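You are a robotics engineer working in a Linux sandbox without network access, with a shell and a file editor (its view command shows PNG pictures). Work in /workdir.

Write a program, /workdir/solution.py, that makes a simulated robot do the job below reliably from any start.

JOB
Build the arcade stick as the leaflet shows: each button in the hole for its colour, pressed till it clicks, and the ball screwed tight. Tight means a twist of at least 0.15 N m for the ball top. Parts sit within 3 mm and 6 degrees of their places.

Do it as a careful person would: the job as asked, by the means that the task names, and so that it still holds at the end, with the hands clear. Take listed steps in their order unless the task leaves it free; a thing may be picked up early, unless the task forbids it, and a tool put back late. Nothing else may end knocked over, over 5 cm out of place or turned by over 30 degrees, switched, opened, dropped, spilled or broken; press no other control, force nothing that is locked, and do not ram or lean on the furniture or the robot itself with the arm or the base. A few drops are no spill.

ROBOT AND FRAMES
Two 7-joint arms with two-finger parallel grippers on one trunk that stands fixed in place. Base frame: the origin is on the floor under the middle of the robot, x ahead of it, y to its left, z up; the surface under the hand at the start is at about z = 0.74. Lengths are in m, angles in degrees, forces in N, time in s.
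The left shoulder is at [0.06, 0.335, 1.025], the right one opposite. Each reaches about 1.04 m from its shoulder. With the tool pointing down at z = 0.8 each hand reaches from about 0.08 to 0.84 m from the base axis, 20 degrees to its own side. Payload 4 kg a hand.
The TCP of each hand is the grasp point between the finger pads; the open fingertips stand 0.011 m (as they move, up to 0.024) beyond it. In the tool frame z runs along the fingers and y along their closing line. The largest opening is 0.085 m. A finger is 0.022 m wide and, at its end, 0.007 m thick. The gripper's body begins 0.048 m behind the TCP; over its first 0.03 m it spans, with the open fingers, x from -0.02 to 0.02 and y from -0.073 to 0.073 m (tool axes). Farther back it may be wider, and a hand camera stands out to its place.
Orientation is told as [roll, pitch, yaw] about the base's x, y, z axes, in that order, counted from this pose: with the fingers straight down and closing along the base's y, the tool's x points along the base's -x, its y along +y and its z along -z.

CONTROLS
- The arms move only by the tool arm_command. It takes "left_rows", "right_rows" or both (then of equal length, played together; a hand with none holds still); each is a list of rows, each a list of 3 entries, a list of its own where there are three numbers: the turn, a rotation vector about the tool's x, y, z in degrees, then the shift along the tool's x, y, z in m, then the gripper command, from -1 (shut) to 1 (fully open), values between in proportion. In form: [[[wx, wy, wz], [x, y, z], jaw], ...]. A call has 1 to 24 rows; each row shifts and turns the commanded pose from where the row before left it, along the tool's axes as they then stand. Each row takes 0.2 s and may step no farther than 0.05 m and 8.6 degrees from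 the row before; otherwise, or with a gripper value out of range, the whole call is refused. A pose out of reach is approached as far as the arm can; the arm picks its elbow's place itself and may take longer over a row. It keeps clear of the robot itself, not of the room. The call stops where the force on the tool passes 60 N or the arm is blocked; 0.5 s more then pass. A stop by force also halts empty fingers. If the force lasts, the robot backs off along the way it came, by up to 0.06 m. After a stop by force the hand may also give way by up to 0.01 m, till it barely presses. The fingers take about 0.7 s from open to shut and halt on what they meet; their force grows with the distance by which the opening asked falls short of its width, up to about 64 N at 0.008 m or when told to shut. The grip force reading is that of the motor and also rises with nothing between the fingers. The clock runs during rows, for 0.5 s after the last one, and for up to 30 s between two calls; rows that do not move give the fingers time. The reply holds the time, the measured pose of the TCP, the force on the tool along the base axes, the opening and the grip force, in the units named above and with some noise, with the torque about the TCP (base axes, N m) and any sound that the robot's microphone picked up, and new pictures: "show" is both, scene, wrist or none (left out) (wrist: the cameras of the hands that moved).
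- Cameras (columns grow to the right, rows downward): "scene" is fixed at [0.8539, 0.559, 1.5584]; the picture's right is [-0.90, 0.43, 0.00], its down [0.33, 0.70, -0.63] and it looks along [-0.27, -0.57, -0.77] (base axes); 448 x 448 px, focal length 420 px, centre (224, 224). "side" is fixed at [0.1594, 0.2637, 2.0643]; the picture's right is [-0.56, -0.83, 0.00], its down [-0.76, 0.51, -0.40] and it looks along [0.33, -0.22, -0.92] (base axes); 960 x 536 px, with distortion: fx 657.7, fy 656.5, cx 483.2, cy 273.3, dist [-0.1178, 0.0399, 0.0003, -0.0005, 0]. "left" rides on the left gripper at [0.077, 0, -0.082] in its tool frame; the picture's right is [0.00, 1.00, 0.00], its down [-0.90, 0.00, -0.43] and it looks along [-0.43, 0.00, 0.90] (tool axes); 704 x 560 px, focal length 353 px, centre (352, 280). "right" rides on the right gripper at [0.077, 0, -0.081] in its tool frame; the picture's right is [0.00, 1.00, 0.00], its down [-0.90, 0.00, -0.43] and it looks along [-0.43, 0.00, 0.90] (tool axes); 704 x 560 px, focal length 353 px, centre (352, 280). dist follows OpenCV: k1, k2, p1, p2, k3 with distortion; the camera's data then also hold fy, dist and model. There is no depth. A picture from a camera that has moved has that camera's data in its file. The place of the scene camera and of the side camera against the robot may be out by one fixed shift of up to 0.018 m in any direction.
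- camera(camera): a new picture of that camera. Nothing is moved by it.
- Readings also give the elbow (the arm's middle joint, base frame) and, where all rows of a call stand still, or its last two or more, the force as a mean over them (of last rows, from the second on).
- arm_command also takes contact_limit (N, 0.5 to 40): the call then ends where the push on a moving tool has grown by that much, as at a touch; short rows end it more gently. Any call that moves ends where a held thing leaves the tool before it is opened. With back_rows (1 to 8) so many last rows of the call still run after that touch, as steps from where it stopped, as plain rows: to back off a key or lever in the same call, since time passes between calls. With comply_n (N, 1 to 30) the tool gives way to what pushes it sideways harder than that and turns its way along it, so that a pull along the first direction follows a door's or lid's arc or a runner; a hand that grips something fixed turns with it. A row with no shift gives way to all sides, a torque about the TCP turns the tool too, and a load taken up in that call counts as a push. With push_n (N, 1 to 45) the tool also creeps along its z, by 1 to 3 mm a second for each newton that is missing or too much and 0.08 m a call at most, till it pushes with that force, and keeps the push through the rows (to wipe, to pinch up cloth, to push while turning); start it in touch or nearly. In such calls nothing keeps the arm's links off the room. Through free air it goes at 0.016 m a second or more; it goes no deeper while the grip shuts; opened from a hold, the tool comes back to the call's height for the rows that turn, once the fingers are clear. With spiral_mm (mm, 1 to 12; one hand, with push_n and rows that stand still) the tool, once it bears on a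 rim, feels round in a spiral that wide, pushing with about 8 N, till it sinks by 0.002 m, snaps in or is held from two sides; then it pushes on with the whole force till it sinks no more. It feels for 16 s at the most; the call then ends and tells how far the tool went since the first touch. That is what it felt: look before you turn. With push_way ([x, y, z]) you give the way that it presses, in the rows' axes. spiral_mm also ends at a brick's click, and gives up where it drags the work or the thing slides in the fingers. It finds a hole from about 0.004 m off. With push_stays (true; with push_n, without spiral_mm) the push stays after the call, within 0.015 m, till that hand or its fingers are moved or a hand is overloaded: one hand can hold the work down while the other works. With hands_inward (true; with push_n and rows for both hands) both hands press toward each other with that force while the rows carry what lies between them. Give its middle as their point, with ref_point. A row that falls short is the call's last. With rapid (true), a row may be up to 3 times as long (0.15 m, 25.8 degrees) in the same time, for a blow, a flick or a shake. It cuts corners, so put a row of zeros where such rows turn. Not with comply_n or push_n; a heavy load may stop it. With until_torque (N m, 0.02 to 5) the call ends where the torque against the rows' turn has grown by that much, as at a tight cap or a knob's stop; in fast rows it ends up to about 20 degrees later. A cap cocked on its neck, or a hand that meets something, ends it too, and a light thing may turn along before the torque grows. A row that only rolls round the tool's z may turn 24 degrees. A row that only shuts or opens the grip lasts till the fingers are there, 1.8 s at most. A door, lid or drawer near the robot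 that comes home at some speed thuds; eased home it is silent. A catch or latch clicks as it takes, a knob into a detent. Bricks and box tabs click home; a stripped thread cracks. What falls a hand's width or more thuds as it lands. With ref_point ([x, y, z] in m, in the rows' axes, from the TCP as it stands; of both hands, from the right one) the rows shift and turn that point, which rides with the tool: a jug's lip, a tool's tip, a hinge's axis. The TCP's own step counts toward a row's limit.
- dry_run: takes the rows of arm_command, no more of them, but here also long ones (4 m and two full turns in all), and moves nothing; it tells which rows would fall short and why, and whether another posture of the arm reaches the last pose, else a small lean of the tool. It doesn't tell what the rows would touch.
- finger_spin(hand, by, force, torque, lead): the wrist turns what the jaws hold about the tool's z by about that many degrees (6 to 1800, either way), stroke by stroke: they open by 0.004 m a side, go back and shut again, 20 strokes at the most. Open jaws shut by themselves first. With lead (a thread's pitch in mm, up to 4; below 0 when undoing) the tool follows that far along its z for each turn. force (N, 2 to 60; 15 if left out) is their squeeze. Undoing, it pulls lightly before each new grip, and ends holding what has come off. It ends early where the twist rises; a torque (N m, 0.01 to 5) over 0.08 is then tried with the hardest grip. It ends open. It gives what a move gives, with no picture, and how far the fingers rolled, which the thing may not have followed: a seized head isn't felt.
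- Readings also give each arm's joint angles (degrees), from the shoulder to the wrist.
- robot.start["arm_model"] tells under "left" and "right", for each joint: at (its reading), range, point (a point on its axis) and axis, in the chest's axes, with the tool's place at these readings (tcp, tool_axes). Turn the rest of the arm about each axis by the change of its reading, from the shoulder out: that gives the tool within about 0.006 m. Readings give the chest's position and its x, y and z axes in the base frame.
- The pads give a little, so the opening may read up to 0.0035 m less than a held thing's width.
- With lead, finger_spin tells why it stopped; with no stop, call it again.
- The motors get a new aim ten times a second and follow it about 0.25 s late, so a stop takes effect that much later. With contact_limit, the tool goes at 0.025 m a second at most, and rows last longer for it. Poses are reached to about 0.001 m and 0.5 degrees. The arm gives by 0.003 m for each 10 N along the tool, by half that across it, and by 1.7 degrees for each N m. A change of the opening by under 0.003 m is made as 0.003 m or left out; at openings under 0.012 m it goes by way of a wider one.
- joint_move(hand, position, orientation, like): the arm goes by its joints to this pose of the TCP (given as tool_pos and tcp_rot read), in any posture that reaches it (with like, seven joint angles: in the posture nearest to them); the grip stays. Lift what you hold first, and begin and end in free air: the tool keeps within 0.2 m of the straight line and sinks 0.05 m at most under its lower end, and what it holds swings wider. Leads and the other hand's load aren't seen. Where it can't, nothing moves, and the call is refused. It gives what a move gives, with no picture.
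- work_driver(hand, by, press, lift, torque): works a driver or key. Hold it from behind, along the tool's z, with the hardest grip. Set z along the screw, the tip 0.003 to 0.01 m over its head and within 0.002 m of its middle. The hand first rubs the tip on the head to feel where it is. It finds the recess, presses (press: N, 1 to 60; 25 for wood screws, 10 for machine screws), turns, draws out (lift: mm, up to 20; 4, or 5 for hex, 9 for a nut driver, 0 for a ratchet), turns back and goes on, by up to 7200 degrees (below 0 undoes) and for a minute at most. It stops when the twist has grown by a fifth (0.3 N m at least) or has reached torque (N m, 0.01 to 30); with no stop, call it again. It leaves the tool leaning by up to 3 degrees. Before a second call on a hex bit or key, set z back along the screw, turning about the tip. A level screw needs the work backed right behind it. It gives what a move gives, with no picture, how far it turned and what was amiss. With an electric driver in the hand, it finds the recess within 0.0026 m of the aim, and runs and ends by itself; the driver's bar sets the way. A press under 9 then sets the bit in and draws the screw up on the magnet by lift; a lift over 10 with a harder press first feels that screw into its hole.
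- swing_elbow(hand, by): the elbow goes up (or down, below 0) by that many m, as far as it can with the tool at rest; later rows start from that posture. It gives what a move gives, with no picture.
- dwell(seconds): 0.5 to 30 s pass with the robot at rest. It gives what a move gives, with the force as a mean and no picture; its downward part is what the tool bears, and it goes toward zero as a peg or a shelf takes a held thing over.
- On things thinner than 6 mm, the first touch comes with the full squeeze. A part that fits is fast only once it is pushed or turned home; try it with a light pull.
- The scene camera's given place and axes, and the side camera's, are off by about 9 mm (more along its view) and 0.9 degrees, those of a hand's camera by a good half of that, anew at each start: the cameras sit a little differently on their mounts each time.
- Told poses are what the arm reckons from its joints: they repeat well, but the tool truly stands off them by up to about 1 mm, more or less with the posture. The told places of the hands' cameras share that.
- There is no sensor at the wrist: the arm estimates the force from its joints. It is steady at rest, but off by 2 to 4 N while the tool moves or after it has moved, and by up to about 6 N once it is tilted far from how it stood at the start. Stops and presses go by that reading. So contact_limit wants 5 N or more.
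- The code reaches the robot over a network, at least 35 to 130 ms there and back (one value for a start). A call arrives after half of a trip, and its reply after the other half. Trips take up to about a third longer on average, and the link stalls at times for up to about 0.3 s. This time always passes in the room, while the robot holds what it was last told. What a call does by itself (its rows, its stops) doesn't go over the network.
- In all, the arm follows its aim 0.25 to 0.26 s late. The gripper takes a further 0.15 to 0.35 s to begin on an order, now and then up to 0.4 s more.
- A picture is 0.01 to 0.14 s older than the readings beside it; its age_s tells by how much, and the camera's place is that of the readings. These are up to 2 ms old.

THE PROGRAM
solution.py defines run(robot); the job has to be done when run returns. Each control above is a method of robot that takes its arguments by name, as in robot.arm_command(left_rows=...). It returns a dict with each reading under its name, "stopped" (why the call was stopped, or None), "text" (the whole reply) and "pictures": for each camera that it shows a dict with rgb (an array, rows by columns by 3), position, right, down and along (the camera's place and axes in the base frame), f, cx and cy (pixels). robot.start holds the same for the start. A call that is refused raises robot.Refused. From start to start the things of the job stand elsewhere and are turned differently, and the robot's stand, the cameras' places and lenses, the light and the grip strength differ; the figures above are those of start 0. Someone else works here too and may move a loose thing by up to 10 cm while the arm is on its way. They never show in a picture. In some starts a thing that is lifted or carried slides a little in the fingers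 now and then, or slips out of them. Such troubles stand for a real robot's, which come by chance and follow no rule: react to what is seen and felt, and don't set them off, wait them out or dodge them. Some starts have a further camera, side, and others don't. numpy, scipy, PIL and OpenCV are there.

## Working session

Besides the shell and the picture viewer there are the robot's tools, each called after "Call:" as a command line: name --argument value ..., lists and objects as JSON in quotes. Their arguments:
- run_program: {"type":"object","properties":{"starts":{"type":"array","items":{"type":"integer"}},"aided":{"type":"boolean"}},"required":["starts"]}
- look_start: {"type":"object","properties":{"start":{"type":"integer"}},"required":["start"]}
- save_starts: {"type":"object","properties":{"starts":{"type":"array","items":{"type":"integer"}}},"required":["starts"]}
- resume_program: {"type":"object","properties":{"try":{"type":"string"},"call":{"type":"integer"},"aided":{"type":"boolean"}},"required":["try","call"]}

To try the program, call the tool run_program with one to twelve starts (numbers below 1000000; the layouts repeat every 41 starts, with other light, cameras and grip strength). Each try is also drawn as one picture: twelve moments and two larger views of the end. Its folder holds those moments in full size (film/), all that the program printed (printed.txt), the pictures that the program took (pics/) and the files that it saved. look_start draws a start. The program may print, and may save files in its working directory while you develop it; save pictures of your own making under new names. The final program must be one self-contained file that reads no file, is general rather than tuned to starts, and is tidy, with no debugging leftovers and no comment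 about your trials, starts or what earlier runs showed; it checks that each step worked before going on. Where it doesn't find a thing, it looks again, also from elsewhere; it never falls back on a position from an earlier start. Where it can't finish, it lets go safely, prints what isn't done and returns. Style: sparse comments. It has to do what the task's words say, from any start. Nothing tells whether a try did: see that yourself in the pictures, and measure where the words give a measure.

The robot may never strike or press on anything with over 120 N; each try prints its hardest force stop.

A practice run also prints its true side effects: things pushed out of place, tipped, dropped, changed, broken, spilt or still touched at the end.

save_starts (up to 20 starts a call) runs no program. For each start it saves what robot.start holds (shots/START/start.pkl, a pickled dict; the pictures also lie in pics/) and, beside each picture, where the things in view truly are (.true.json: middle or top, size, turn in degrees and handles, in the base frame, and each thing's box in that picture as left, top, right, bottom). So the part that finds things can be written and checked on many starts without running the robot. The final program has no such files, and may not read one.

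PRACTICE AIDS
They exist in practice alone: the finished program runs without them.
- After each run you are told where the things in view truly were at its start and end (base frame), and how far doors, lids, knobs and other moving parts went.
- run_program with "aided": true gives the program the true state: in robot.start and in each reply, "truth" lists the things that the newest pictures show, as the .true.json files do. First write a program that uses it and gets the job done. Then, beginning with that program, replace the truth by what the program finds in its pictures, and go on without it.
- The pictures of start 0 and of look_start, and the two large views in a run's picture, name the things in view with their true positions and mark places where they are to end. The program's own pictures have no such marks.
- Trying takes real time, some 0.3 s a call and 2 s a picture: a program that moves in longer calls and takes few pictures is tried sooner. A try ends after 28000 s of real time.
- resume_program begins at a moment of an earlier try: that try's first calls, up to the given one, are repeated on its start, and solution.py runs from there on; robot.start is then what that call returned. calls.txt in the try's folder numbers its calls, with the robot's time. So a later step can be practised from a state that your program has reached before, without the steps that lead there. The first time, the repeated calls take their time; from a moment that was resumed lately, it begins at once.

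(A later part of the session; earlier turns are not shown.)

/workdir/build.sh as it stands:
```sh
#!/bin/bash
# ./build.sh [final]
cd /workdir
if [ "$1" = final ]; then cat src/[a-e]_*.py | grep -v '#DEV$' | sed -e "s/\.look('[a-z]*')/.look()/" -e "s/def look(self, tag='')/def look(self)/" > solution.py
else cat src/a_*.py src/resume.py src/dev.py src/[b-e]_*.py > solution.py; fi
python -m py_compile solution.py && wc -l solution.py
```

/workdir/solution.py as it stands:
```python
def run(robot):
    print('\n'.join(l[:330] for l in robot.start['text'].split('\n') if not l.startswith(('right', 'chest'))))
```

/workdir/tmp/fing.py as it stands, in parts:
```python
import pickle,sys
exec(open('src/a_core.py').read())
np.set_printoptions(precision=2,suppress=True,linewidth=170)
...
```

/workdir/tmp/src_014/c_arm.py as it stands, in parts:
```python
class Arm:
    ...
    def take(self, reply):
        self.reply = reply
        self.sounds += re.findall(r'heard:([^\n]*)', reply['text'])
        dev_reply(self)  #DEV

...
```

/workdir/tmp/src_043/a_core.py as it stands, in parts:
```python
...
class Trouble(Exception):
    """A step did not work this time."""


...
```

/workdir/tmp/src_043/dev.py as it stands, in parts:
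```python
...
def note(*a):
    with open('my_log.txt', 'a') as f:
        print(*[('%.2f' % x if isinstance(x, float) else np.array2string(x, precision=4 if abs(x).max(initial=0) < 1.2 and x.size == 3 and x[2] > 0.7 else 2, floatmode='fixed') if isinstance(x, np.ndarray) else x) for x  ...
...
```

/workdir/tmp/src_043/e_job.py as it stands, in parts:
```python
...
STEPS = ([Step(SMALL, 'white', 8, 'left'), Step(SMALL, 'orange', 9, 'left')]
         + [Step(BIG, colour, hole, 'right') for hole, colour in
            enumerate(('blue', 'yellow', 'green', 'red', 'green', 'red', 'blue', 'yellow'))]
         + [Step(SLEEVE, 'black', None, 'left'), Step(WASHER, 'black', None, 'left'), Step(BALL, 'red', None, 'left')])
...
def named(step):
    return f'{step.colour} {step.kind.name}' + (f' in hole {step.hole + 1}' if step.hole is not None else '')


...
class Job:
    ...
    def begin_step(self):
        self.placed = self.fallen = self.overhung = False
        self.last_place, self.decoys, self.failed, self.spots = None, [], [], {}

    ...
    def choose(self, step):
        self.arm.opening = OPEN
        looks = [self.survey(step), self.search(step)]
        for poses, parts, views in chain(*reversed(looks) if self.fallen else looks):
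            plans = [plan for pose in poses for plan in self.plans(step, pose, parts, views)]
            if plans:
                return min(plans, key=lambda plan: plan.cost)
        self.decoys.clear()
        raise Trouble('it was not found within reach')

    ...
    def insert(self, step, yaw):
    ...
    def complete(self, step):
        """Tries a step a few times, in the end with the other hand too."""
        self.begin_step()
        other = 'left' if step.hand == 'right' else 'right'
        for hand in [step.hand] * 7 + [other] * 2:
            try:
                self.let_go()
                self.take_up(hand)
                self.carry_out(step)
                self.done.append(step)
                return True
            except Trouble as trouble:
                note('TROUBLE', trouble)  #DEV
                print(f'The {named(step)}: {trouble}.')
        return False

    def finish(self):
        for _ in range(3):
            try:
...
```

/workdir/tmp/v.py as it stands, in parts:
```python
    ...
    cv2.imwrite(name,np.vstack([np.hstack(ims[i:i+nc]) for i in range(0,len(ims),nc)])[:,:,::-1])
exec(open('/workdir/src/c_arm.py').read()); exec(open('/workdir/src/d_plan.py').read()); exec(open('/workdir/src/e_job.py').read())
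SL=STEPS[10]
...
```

Call:
resume_program --try "043_start30809" --call 108

```text
start 30809: the program ran to its end; ended at 125 s after 0 calls; force stops 0; side effects: as orange is still touched; picture: runs/045_start30809/film.png
truly, at the start (base frame, m): arcade stick middle [0.638, 0.067, 0.785], turned 162.0 degrees; shaft sleeve middle [0.695, 0.405, 0.757], turned 90.0 degrees; dust washer middle [0.695, 0.345, 0.757], turned 90.0 degrees; arcade button middle [0.698, -0.314, 0.758], turned -17.0 degrees; arcade button middle [0.6, -0.175, 0.758], turned 90.0 degrees; arcade button middle [0.73, -0.175, 0.758], turned 90.0 degrees; arcade button middle [0.6, -0.24, 0.758], turned 90.0 degrees; arcade button middle [0.6, -0.305, 0.758], turned 90.0 degrees; arcade button middle [0.665, -0.24, 0.758], turned 90.0 degrees; arcade button middle [0.665, -0.175, 0.758], turned 90.0 degrees; arcade button middle [0.721, -0.249, 0.758], turned -5.0 degrees; small arcade button middle [0.615, 0.408, 0.758], turned 90.0 degrees; small arcade button middle [0.712, 0.267, 0.758], turned 83.0 degrees; ball top middle [0.622, 0.265, 0.761], turned -180.0 degrees; bottom letter boxes door middle [0.597, -0.556, 1.07], turned to 0.0 degrees (shut 0.0, open 105.0); network plug middle [0.616, -0.388, 0.746], turned 90.0 degrees
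truly, at the end (base frame, m): arcade stick middle [0.638, 0.067, 0.785], turned 162.0 degrees; shaft sleeve middle [0.695, 0.405, 0.757], turned 90.0 degrees; dust washer middle [0.695, 0.345, 0.757], turned 90.0 degrees; arcade button middle [0.698, -0.314, 0.758], turned -17.0 degrees; arcade button middle [0.6, -0.175, 0.758], turned 90.0 degrees; arcade button middle [0.73, -0.175, 0.758], turned 90.0 degrees; arcade button middle [0.6, -0.24, 0.758], turned 90.0 degrees; arcade button middle [0.6, -0.305, 0.758], turned 90.0 degrees; arcade button middle [0.665, -0.24, 0.758], turned 90.0 degrees; arcade button middle [0.665, -0.175, 0.758], turned 90.0 degrees; arcade button middle [0.721, -0.249, 0.758], turned -5.0 degrees; small arcade button middle [0.727, -0.041, 0.791], turned 52.0 degrees; small arcade button middle [0.691, -0.028, 0.808], turned 59.0 degrees; ball top middle [0.622, 0.265, 0.761], turned -180.0 degrees; button tray middle [0.665, -0.24, 0.744], turned -90.0 degrees; arcade stick leaflet middle [0.963, -0.002, 0.873], turned -90.0 degrees
truly, parts that move: bottom letter boxes door turns from 0 (shut) to 105 (open) degrees: 0 at the start, 0 to 0 on the way, 0 at the end
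clock: 124.7
left_tool_pos: [0.6892, -0.0266, 0.8343]
left_tcp_rot: [-0.4, -8.5, -9.9]
left_wrist_force: [0.1, -1.2, 1.6]
left_wrist_torque: [0.09, 0.01, 0.01]
left_width: 0.0268
left_gripper_force: 22.0
left_joint angles: [28.0, 63.4, -8.6, 40.7, 11.2, 68.4, 155.1]
left_elbow: [0.3939, 0.1591, 1.2139]
left joints allow a turn about the tool's z of: [20.0, -350.0]
stopped in row 4 (left hand): the force on the tool changed by as much as was asked; the commanded pose now lies on the row's line, as far along as the tool got
```

Call:
resume_program --try "043_start30809" --call 109

```text
start 30809: the program ran to its end; ended at 131 s after 0 calls; force stops 0; side effects: as orange is still touched; picture: runs/046_start30809/film.png
truly, at the start (base frame, m): arcade stick middle [0.638, 0.067, 0.785], turned 162.0 degrees; shaft sleeve middle [0.695, 0.405, 0.757], turned 90.0 degrees; dust washer middle [0.695, 0.345, 0.757], turned 90.0 degrees; arcade button middle [0.698, -0.314, 0.758], turned -17.0 degrees; arcade button middle [0.6, -0.175, 0.758], turned 90.0 degrees; arcade button middle [0.73, -0.175, 0.758], turned 90.0 degrees; arcade button middle [0.6, -0.24, 0.758], turned 90.0 degrees; arcade button middle [0.6, -0.305, 0.758], turned 90.0 degrees; arcade button middle [0.665, -0.24, 0.758], turned 90.0 degrees; arcade button middle [0.665, -0.175, 0.758], turned 90.0 degrees; arcade button middle [0.721, -0.249, 0.758], turned -5.0 degrees; small arcade button middle [0.615, 0.408, 0.758], turned 90.0 degrees; small arcade button middle [0.712, 0.267, 0.758], turned 83.0 degrees; ball top middle [0.622, 0.265, 0.761], turned -180.0 degrees; bottom letter boxes door middle [0.597, -0.556, 1.07], turned to 0.0 degrees (shut 0.0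, open 105.0); network plug middle [0.616, -0.388, 0.746], turned 90.0 degrees
truly, at the end (base frame, m): arcade stick middle [0.638, 0.067, 0.785], turned 162.0 degrees; shaft sleeve middle [0.695, 0.405, 0.757], turned 90.0 degrees; dust washer middle [0.695, 0.345, 0.757], turned 90.0 degrees; arcade button middle [0.698, -0.314, 0.758], turned -17.0 degrees; arcade button middle [0.6, -0.175, 0.758], turned 90.0 degrees; arcade button middle [0.73, -0.175, 0.758], turned 90.0 degrees; arcade button middle [0.6, -0.24, 0.758], turned 90.0 degrees; arcade button middle [0.6, -0.305, 0.758], turned 90.0 degrees; arcade button middle [0.665, -0.24, 0.758], turned 90.0 degrees; arcade button middle [0.665, -0.175, 0.758], turned 90.0 degrees; arcade button middle [0.721, -0.249, 0.758], turned -5.0 degrees; small arcade button middle [0.727, -0.041, 0.791], turned 52.0 degrees; small arcade button middle [0.687, -0.027, 0.802], turned 61.0 degrees; ball top middle [0.622, 0.265, 0.761], turned -180.0 degrees; button tray middle [0.665, -0.24, 0.744], turned -90.0 degrees; arcade stick leaflet middle [0.963, -0.002, 0.873], turned -90.0 degrees
truly, parts that move: bottom letter boxes door turns from 0 (shut) to 105 (open) degrees: 0 at the start, 0 to 0 on the way, 0 at the end
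clock: 130.8
left_tool_pos: [0.6824, -0.0244, 0.8264]
left_tcp_rot: [-0.4, -8.6, -9.7]
left_wrist_force: [-0.1, -0.6, 1.0]
left_mean force: [-1.83, -0.12, 7.8]
left_wrist_torque: [0.14, 0.04, 0.06]
left_width: 0.0268
left_gripper_force: 21.8
left_joint angles: [27.9, 62.3, -8.8, 44.6, 11.6, 65.5, 154.2]
left_elbow: [0.3919, 0.161, 1.221]
left joints allow a turn about the tool's z of: [30.0, -350.0]
the left tool went since the first touch: [-0.0067, 0.0021, -0.0079]
stopped in row 2 (left hand): it sank and bears again, or is held from two sides; the commanded pose is now the measured one
```

Call:
resume_program --try "043_start30809" --call 112

```text
start 30809: the program ran to its end; ended at 133 s after 0 calls; force stops 0; side effects: as orange is still touched; picture: runs/047_start30809/film.png
truly, at the start (base frame, m): arcade stick middle [0.638, 0.067, 0.785], turned 162.0 degrees; shaft sleeve middle [0.695, 0.405, 0.757], turned 90.0 degrees; dust washer middle [0.695, 0.345, 0.757], turned 90.0 degrees; arcade button middle [0.698, -0.314, 0.758], turned -17.0 degrees; arcade button middle [0.6, -0.175, 0.758], turned 90.0 degrees; arcade button middle [0.73, -0.175, 0.758], turned 90.0 degrees; arcade button middle [0.6, -0.24, 0.758], turned 90.0 degrees; arcade button middle [0.6, -0.305, 0.758], turned 90.0 degrees; arcade button middle [0.665, -0.24, 0.758], turned 90.0 degrees; arcade button middle [0.665, -0.175, 0.758], turned 90.0 degrees; arcade button middle [0.721, -0.249, 0.758], turned -5.0 degrees; small arcade button middle [0.615, 0.408, 0.758], turned 90.0 degrees; small arcade button middle [0.712, 0.267, 0.758], turned 83.0 degrees; ball top middle [0.622, 0.265, 0.761], turned -180.0 degrees; bottom letter boxes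 door middle [0.597, -0.556, 1.07], turned to 0.0 degrees (shut 0.0, open 105.0); network plug middle [0.616, -0.388, 0.746], turned 90.0 degrees
truly, at the end (base frame, m): arcade stick middle [0.638, 0.067, 0.785], turned 162.0 degrees; shaft sleeve middle [0.695, 0.405, 0.757], turned 90.0 degrees; dust washer middle [0.695, 0.345, 0.757], turned 90.0 degrees; arcade button middle [0.698, -0.314, 0.758], turned -17.0 degrees; arcade button middle [0.6, -0.175, 0.758], turned 90.0 degrees; arcade button middle [0.73, -0.175, 0.758], turned 90.0 degrees; arcade button middle [0.6, -0.24, 0.758], turned 90.0 degrees; arcade button middle [0.6, -0.305, 0.758], turned 90.0 degrees; arcade button middle [0.665, -0.24, 0.758], turned 90.0 degrees; arcade button middle [0.665, -0.175, 0.758], turned 90.0 degrees; arcade button middle [0.721, -0.249, 0.758], turned -5.0 degrees; small arcade button middle [0.727, -0.041, 0.791], turned 52.0 degrees; small arcade button middle [0.687, -0.027, 0.81], turned 61.0 degrees; ball top middle [0.622, 0.265, 0.761], turned -180.0 degrees; button tray middle [0.665, -0.24, 0.744], turned -90.0 degrees; arcade stick leaflet middle [0.963, -0.002, 0.873], turned -90.0 degrees
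truly, parts that move: bottom letter boxes door turns from 0 (shut) to 105 (open) degrees: 0 at the start, 0 to 0 on the way, 0 at the end
clock: 133.0
left_tool_pos: [0.6826, -0.0246, 0.8345]
left_tcp_rot: [-0.5, -8.7, -9.7]
left_wrist_force: [0.1, -0.2, 0.4]
left_wrist_torque: [0.05, 0.02, -0.21]
left_width: 0.0268
left_gripper_force: 22.1
left_joint angles: [27.8, 61.9, -8.9, 44.1, 11.6, 66.4, 154.3]
left_elbow: [0.3899, 0.1621, 1.2239]
left joints allow a turn about the tool's z of: [30.0, -350.0]
```

Call:
resume_program --try "043_start30809" --call 113

```text
start 30809: the program ran to its end; ended at 134 s after 0 calls; force stops 0; side effects: as orange is still touched; picture: runs/048_start30809/film.png
truly, at the start (base frame, m): arcade stick middle [0.638, 0.067, 0.785], turned 162.0 degrees; shaft sleeve middle [0.695, 0.405, 0.757], turned 90.0 degrees; dust washer middle [0.695, 0.345, 0.757], turned 90.0 degrees; arcade button middle [0.698, -0.314, 0.758], turned -17.0 degrees; arcade button middle [0.6, -0.175, 0.758], turned 90.0 degrees; arcade button middle [0.73, -0.175, 0.758], turned 90.0 degrees; arcade button middle [0.6, -0.24, 0.758], turned 90.0 degrees; arcade button middle [0.6, -0.305, 0.758], turned 90.0 degrees; arcade button middle [0.665, -0.24, 0.758], turned 90.0 degrees; arcade button middle [0.665, -0.175, 0.758], turned 90.0 degrees; arcade button middle [0.721, -0.249, 0.758], turned -5.0 degrees; small arcade button middle [0.615, 0.408, 0.758], turned 90.0 degrees; small arcade button middle [0.712, 0.267, 0.758], turned 83.0 degrees; ball top middle [0.622, 0.265, 0.761], turned -180.0 degrees; bottom letter boxes door middle [0.597, -0.556, 1.07], turned to 0.0 degrees (shut 0.0, open 105.0); network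 plug middle [0.616, -0.388, 0.746], turned 90.0 degrees
truly, at the end (base frame, m): arcade stick middle [0.638, 0.067, 0.785], turned 162.0 degrees; shaft sleeve middle [0.695, 0.405, 0.757], turned 90.0 degrees; dust washer middle [0.695, 0.345, 0.757], turned 90.0 degrees; arcade button middle [0.698, -0.314, 0.758], turned -17.0 degrees; arcade button middle [0.6, -0.175, 0.758], turned 90.0 degrees; arcade button middle [0.73, -0.175, 0.758], turned 90.0 degrees; arcade button middle [0.6, -0.24, 0.758], turned 90.0 degrees; arcade button middle [0.6, -0.305, 0.758], turned 90.0 degrees; arcade button middle [0.665, -0.24, 0.758], turned 90.0 degrees; arcade button middle [0.665, -0.175, 0.758], turned 90.0 degrees; arcade button middle [0.721, -0.249, 0.758], turned -5.0 degrees; small arcade button middle [0.727, -0.041, 0.791], turned 52.0 degrees; small arcade button middle [0.688, -0.028, 0.811], turned 60.0 degrees; ball top middle [0.622, 0.265, 0.761], turned -180.0 degrees; button tray middle [0.665, -0.24, 0.744], turned -90.0 degrees; arcade stick leaflet middle [0.963, -0.002, 0.873], turned -90.0 degrees
truly, parts that move: bottom letter boxes door turns from 0 (shut) to 105 (open) degrees: 0 at the start, 0 to 0 on the way, 0 at the end
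clock: 134.4
left_tool_pos: [0.687, -0.0262, 0.8363]
left_tcp_rot: [-0.4, 0.2, -9.7]
left_wrist_force: [0.2, 0.2, 0.8]
left_wrist_torque: [0.04, 0.04, 0.05]
left_width: 0.0268
left_gripper_force: 22.1
left_joint angles: [28.5, 76.0, -9.9, 11.0, 9.1, 93.2, 159.3]
left_elbow: [0.4209, 0.1401, 1.1279]
left hand out of reach, approached as far as the arm can: row 2 (row 2: the arm is stretched; short by 0.003 m and 5.0 degrees)
left joints allow a turn about the tool's z of: [10.0, -330.0]
```

Call:
resume_program --try "043_start30809" --call 114

```text
start 30809: the program ran to its end; ended at 135 s after 0 calls; force stops 0; side effects: as orange is still touched; picture: runs/049_start30809/film.png
truly, at the start (base frame, m): arcade stick middle [0.638, 0.067, 0.785], turned 162.0 degrees; shaft sleeve middle [0.695, 0.405, 0.757], turned 90.0 degrees; dust washer middle [0.695, 0.345, 0.757], turned 90.0 degrees; arcade button middle [0.698, -0.314, 0.758], turned -17.0 degrees; arcade button middle [0.6, -0.175, 0.758], turned 90.0 degrees; arcade button middle [0.73, -0.175, 0.758], turned 90.0 degrees; arcade button middle [0.6, -0.24, 0.758], turned 90.0 degrees; arcade button middle [0.6, -0.305, 0.758], turned 90.0 degrees; arcade button middle [0.665, -0.24, 0.758], turned 90.0 degrees; arcade button middle [0.665, -0.175, 0.758], turned 90.0 degrees; arcade button middle [0.721, -0.249, 0.758], turned -5.0 degrees; small arcade button middle [0.615, 0.408, 0.758], turned 90.0 degrees; small arcade button middle [0.712, 0.267, 0.758], turned 83.0 degrees; ball top middle [0.622, 0.265, 0.761], turned -180.0 degrees; bottom letter boxes door middle [0.597, -0.556, 1.07], turned to 0.0 degrees (shut 0.0, open 105.0); network plug middle [0.616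, -0.388, 0.746], turned 90.0 degrees
truly, at the end (base frame, m): arcade stick middle [0.638, 0.067, 0.785], turned 162.0 degrees; shaft sleeve middle [0.695, 0.405, 0.757], turned 90.0 degrees; dust washer middle [0.695, 0.345, 0.757], turned 90.0 degrees; arcade button middle [0.698, -0.314, 0.758], turned -17.0 degrees; arcade button middle [0.6, -0.175, 0.758], turned 90.0 degrees; arcade button middle [0.73, -0.175, 0.758], turned 90.0 degrees; arcade button middle [0.6, -0.24, 0.758], turned 90.0 degrees; arcade button middle [0.6, -0.305, 0.758], turned 90.0 degrees; arcade button middle [0.665, -0.24, 0.758], turned 90.0 degrees; arcade button middle [0.665, -0.175, 0.758], turned 90.0 degrees; arcade button middle [0.721, -0.249, 0.758], turned -5.0 degrees; small arcade button middle [0.727, -0.041, 0.791], turned 52.0 degrees; small arcade button middle [0.687, -0.027, 0.811], turned 60.0 degrees; ball top middle [0.622, 0.265, 0.761], turned -180.0 degrees; button tray middle [0.665, -0.24, 0.744], turned -90.0 degrees; arcade stick leaflet middle [0.963, -0.002, 0.873], turned -90.0 degrees
truly, parts that move: bottom letter boxes door turns from 0 (shut) to 105 (open) degrees: 0 at the start, 0 to 0 on the way, 0 at the end
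clock: 135.4
left_tool_pos: [0.6866, -0.0253, 0.8361]
left_tcp_rot: [-0.3, 0.9, -9.7]
left_wrist_force: [1.0, 1.0, 0.9]
left_wrist_torque: [-0.01, 0.09, 0.01]
left_width: 0.0268
left_gripper_force: 22.1
left_joint angles: [28.9, 79.1, -9.7, 3.8, 9.0, 97.9, 160.1]
left_elbow: [0.4239, 0.1351, 1.1059]
left hand out of reach, approached as far as the arm can: row 1 (row 1: joint 4 at its end (1 is at the shoulder); short by 0.005 m and 6.0 degrees)
left joints allow a turn about the tool's z of: [10.0, -330.0]
```

```bash
cd /workdir && python3 - <<'E'
p='src/a_core.py'; s=open(p).read()
old='''    """A step did not work this time."""
'''
new=old+'''

class OutOfReach(Trouble):
    """A whole search showed no part that this hand can take."""
'''
assert s.count(old)==1; open(p,'w').write(s.replace(old,new))
p='src/e_job.py'; s=open(p).read()
for old,new in [("raise Trouble('it was not found within reach')","raise OutOfReach('it was not found within reach')"),
('''        """Tries a step a few times, in the end with the other hand too."""
        self.begin_step()
        other = 'left' if step.hand == 'right' else 'right'
        for hand in [step.hand] * 7 + [other] * 2:
''','''        """Tries a step a few times; the other hand takes over from one that finds no hold or keeps failing."""
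        self.begin_step()
        hand, setbacks = step.hand, 0
        for _ in range(12):
'''),
('''                print(f'The {named(step)}: {trouble}.')
''','''                print(f'The {named(step)}: {trouble}.')
                setbacks += 4 if isinstance(trouble, OutOfReach) else 1
            if setbacks >= 7:
                hand, setbacks = 'left' if hand == 'right' else 'right', 0
''')]:
    assert s.count(old)==1, old
    s=s.replace(old,new)
open(p,'w').write(s)
E
./build.sh final && diff tmp/solution_043.py solution.py; cp solution.py tmp/solution_050.py; rm -rf tmp/src_050; cp -r src tmp/src_050
python3 - <<'E'
import sys; sys.path.insert(0,'/workdir')
import solution as S, io, contextlib
for name,seq in dict(slip_then_no_hold='TOO', never_found='O'*12, keeps_failing='T'*12).items():
    job=S.Job.__new__(S.Job); job.done=[]; hands=[]; it=iter(seq)
    job.let_go=lambda:None; job.take_up=hands.append
    def co(step):
        c=next(it,None)
        if c: raise (S.OutOfReach if c=='O' else S.Trouble)('x')
    job.carry_out=co
    with contextlib.redirect_stdout(io.StringIO()): r=job.complete(S.STEPS[1])
    print(name, r, ''.join(h[0] for h in hands))
E
```

```text
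1384 solution.py
80a81,84
> class OutOfReach(Trouble):
>     """A whole search showed no part that this hand can take."""
> 
> 
1093c1097
<         raise Trouble('it was not found within reach')
---
>         raise OutOfReach('it was not found within reach')
1347c1351
<         """Tries a step a few times, in the end with the other hand too."""
---
>         """Tries a step a few times; the other hand takes over from one that finds no hold or keeps failing."""
1349,1350c1353,1354
<         other = 'left' if step.hand == 'right' else 'right'
<         for hand in [step.hand] * 7 + [other] * 2:
---
>         hand, setbacks = step.hand, 0
>         for _ in range(12):
1358a1363,1365
>                 setbacks += 4 if isinstance(trouble, OutOfReach) else 1
>             if setbacks >= 7:
>                 hand, setbacks = 'left' if hand == 'right' else 'right', 0
slip_then_no_hold True lllr
never_found False llrrllrrllrr
keeps_failing False lllllllrrrrr
```

Call:
run_program --starts '[30809]'

```text
start 30809: the program ran to its end; ended at 870 s after 662 calls; force stops 0; side effects: none; picture: runs/050_start30809/film.png
truly, at the start (base frame, m): arcade stick middle [0.638, 0.067, 0.785], turned 162.0 degrees; shaft sleeve middle [0.695, 0.405, 0.757], turned 90.0 degrees; dust washer middle [0.695, 0.345, 0.757], turned 90.0 degrees; arcade button middle [0.698, -0.314, 0.758], turned -17.0 degrees; arcade button middle [0.6, -0.175, 0.758], turned 90.0 degrees; arcade button middle [0.73, -0.175, 0.758], turned 90.0 degrees; arcade button middle [0.6, -0.24, 0.758], turned 90.0 degrees; arcade button middle [0.6, -0.305, 0.758], turned 90.0 degrees; arcade button middle [0.665, -0.24, 0.758], turned 90.0 degrees; arcade button middle [0.665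, -0.175, 0.758], turned 90.0 degrees; arcade button middle [0.721, -0.249, 0.758], turned -5.0 degrees; small arcade button middle [0.615, 0.408, 0.758], turned 90.0 degrees; small arcade button middle [0.712, 0.267, 0.758], turned 83.0 degrees; ball top middle [0.622, 0.265, 0.761], turned -180.0 degrees; bottom letter boxes door middle [0.597, -0.556, 1.07], turned to 0.0 degrees (shut 0.0, open 105.0); network plug middle [0.616, -0.388, 0.746], turned 90.0 degrees
truly, at the end (base frame, m): arcade stick middle [0.638, 0.067, 0.785], turned 162.0 degrees; shaft sleeve middle [0.726, 0.051, 0.808], turned 69.0 degrees; dust washer middle [0.726, 0.051, 0.796], turned 69.0 degrees; arcade button middle [0.641, 0.062, 0.791], turned 17.0 degrees; arcade button middle [0.554, 0.123, 0.791], turned 110.0 degrees; arcade button middle [0.657, 0.098, 0.791], turned 114.0 degrees; arcade button middle [0.621, 0.095, 0.791], turned 87.0 degrees; arcade button middle [0.571, 0.07, 0.791], turned 124.0 degrees; arcade button middle [0.538, 0.087, 0.791], turned 108.0 degrees; arcade button middle [0.587, 0.106, 0.791], turned 112.0 degrees; arcade button middle [0.605, 0.059, 0.791], turned 25.0 degrees; small arcade button middle [0.727, -0.04, 0.791], turned 53.0 degrees; small arcade button middle [0.689, -0.028, 0.791], turned 65.0 degrees; ball top middle [0.725, 0.051, 0.838], turned 139.0 degrees; bottom letter boxes door middle [0.597, -0.556, 1.07], turned to 0.0 degrees (shut 0.0, open 105.0); network plug middle [0.616, -0.388, 0.746], turned 90.0 degrees
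truly, parts that move: bottom letter boxes door turns from 0 (shut) to 105 (open) degrees: 0 at the start, 0 to 0 on the way, 0 at the end
The red button in hole 6: it is no longer where it was.
```

```bash
cd /workdir && sed -n 96,101p runs/044_start30809/calls.txt && cp tmp/solution_050.py solution.py && cat >> solution.py <<'E'


def run(robot):
    job = Job(robot)
    job.done, job.arm = STEPS[:1], job.arms['left']
    begin, take_up = job.begin_step, job.take_up
    def begin_step():
        begin()
        job.fallen, job.last_place = True, np.array([0.68, -0.07, 0.75])
    def taking(hand):
        print('hand', hand, job.arm.reply['clock'])
        take_up(hand)
    job.begin_step, job.take_up = begin_step, taking
    print('done', job.complete(STEPS[1]), job.arm.sounds)
    job.finish()
E
```

```text
96 114.5 s arm_command
97 115.8 s arm_command
98 118.2 s arm_command
99 121.2 s arm_command
100 122.9 s arm_command
101 123.0 s camera
```

Call:
resume_program --try "044_start30809" --call 100

```text
start 30809: the program ran to its end; ended at 447 s after 263 calls; force stops 0; side effects: none; picture: runs/051_start30809/film.png
truly, at the start (base frame, m): arcade stick middle [0.638, 0.067, 0.785], turned 162.0 degrees; shaft sleeve middle [0.695, 0.405, 0.757], turned 90.0 degrees; dust washer middle [0.695, 0.345, 0.757], turned 90.0 degrees; arcade button middle [0.698, -0.314, 0.758], turned -17.0 degrees; arcade button middle [0.6, -0.175, 0.758], turned 90.0 degrees; arcade button middle [0.73, -0.175, 0.758], turned 90.0 degrees; arcade button middle [0.6, -0.24, 0.758], turned 90.0 degrees; arcade button middle [0.6, -0.305, 0.758], turned 90.0 degrees; arcade button middle [0.665, -0.24, 0.758], turned 90.0 degrees; arcade button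 middle [0.665, -0.175, 0.758], turned 90.0 degrees; arcade button middle [0.721, -0.249, 0.758], turned -5.0 degrees; small arcade button middle [0.615, 0.408, 0.758], turned 90.0 degrees; small arcade button middle [0.712, 0.267, 0.758], turned 83.0 degrees; ball top middle [0.622, 0.265, 0.761], turned -180.0 degrees; bottom letter boxes door middle [0.597, -0.556, 1.07], turned to 0.0 degrees (shut 0.0, open 105.0); network plug middle [0.616, -0.388, 0.746], turned 90.0 degrees
truly, at the end (base frame, m): arcade stick middle [0.638, 0.067, 0.785], turned 162.0 degrees; shaft sleeve middle [0.695, 0.405, 0.757], turned 90.0 degrees; dust washer middle [0.695, 0.345, 0.757], turned 90.0 degrees; arcade button middle [0.698, -0.314, 0.758], turned -17.0 degrees; arcade button middle [0.6, -0.175, 0.758], turned 90.0 degrees; arcade button middle [0.73, -0.175, 0.758], turned 90.0 degrees; arcade button middle [0.6, -0.24, 0.758], turned 90.0 degrees; arcade button middle [0.6, -0.305, 0.758], turned 90.0 degrees; arcade button middle [0.665, -0.24, 0.758], turned 90.0 degrees; arcade button middle [0.665, -0.175, 0.758], turned 90.0 degrees; arcade button middle [0.721, -0.249, 0.758], turned -5.0 degrees; small arcade button middle [0.727, -0.041, 0.791], turned 54.0 degrees; small arcade button middle [0.689, -0.028, 0.791], turned 90.0 degrees; ball top middle [0.622, 0.265, 0.761], turned -180.0 degrees; bottom letter boxes door middle [0.597, -0.556, 1.07], turned to 0.0 degrees (shut 0.0, open 105.0); network plug middle [0.616, -0.388, 0.746], turned 90.0 degrees
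truly, parts that move: bottom letter boxes door turns from 0 (shut) to 105 (open) degrees: 0 at the start, 0 to 0 on the way, 0 at the end
hand left 122.9
The orange small button in hole 10: it was not found within reach.
hand left 201.6
The orange small button in hole 10: it was not found within reach.
hand right 249.9
done True [' snap']
```

```bash
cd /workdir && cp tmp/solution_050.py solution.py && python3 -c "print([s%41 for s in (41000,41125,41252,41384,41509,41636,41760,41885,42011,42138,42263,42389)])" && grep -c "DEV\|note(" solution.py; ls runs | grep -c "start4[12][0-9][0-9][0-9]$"
```

```text
[0, 2, 6, 15, 17, 21, 22, 24, 27, 31, 33, 36]
0
0
```

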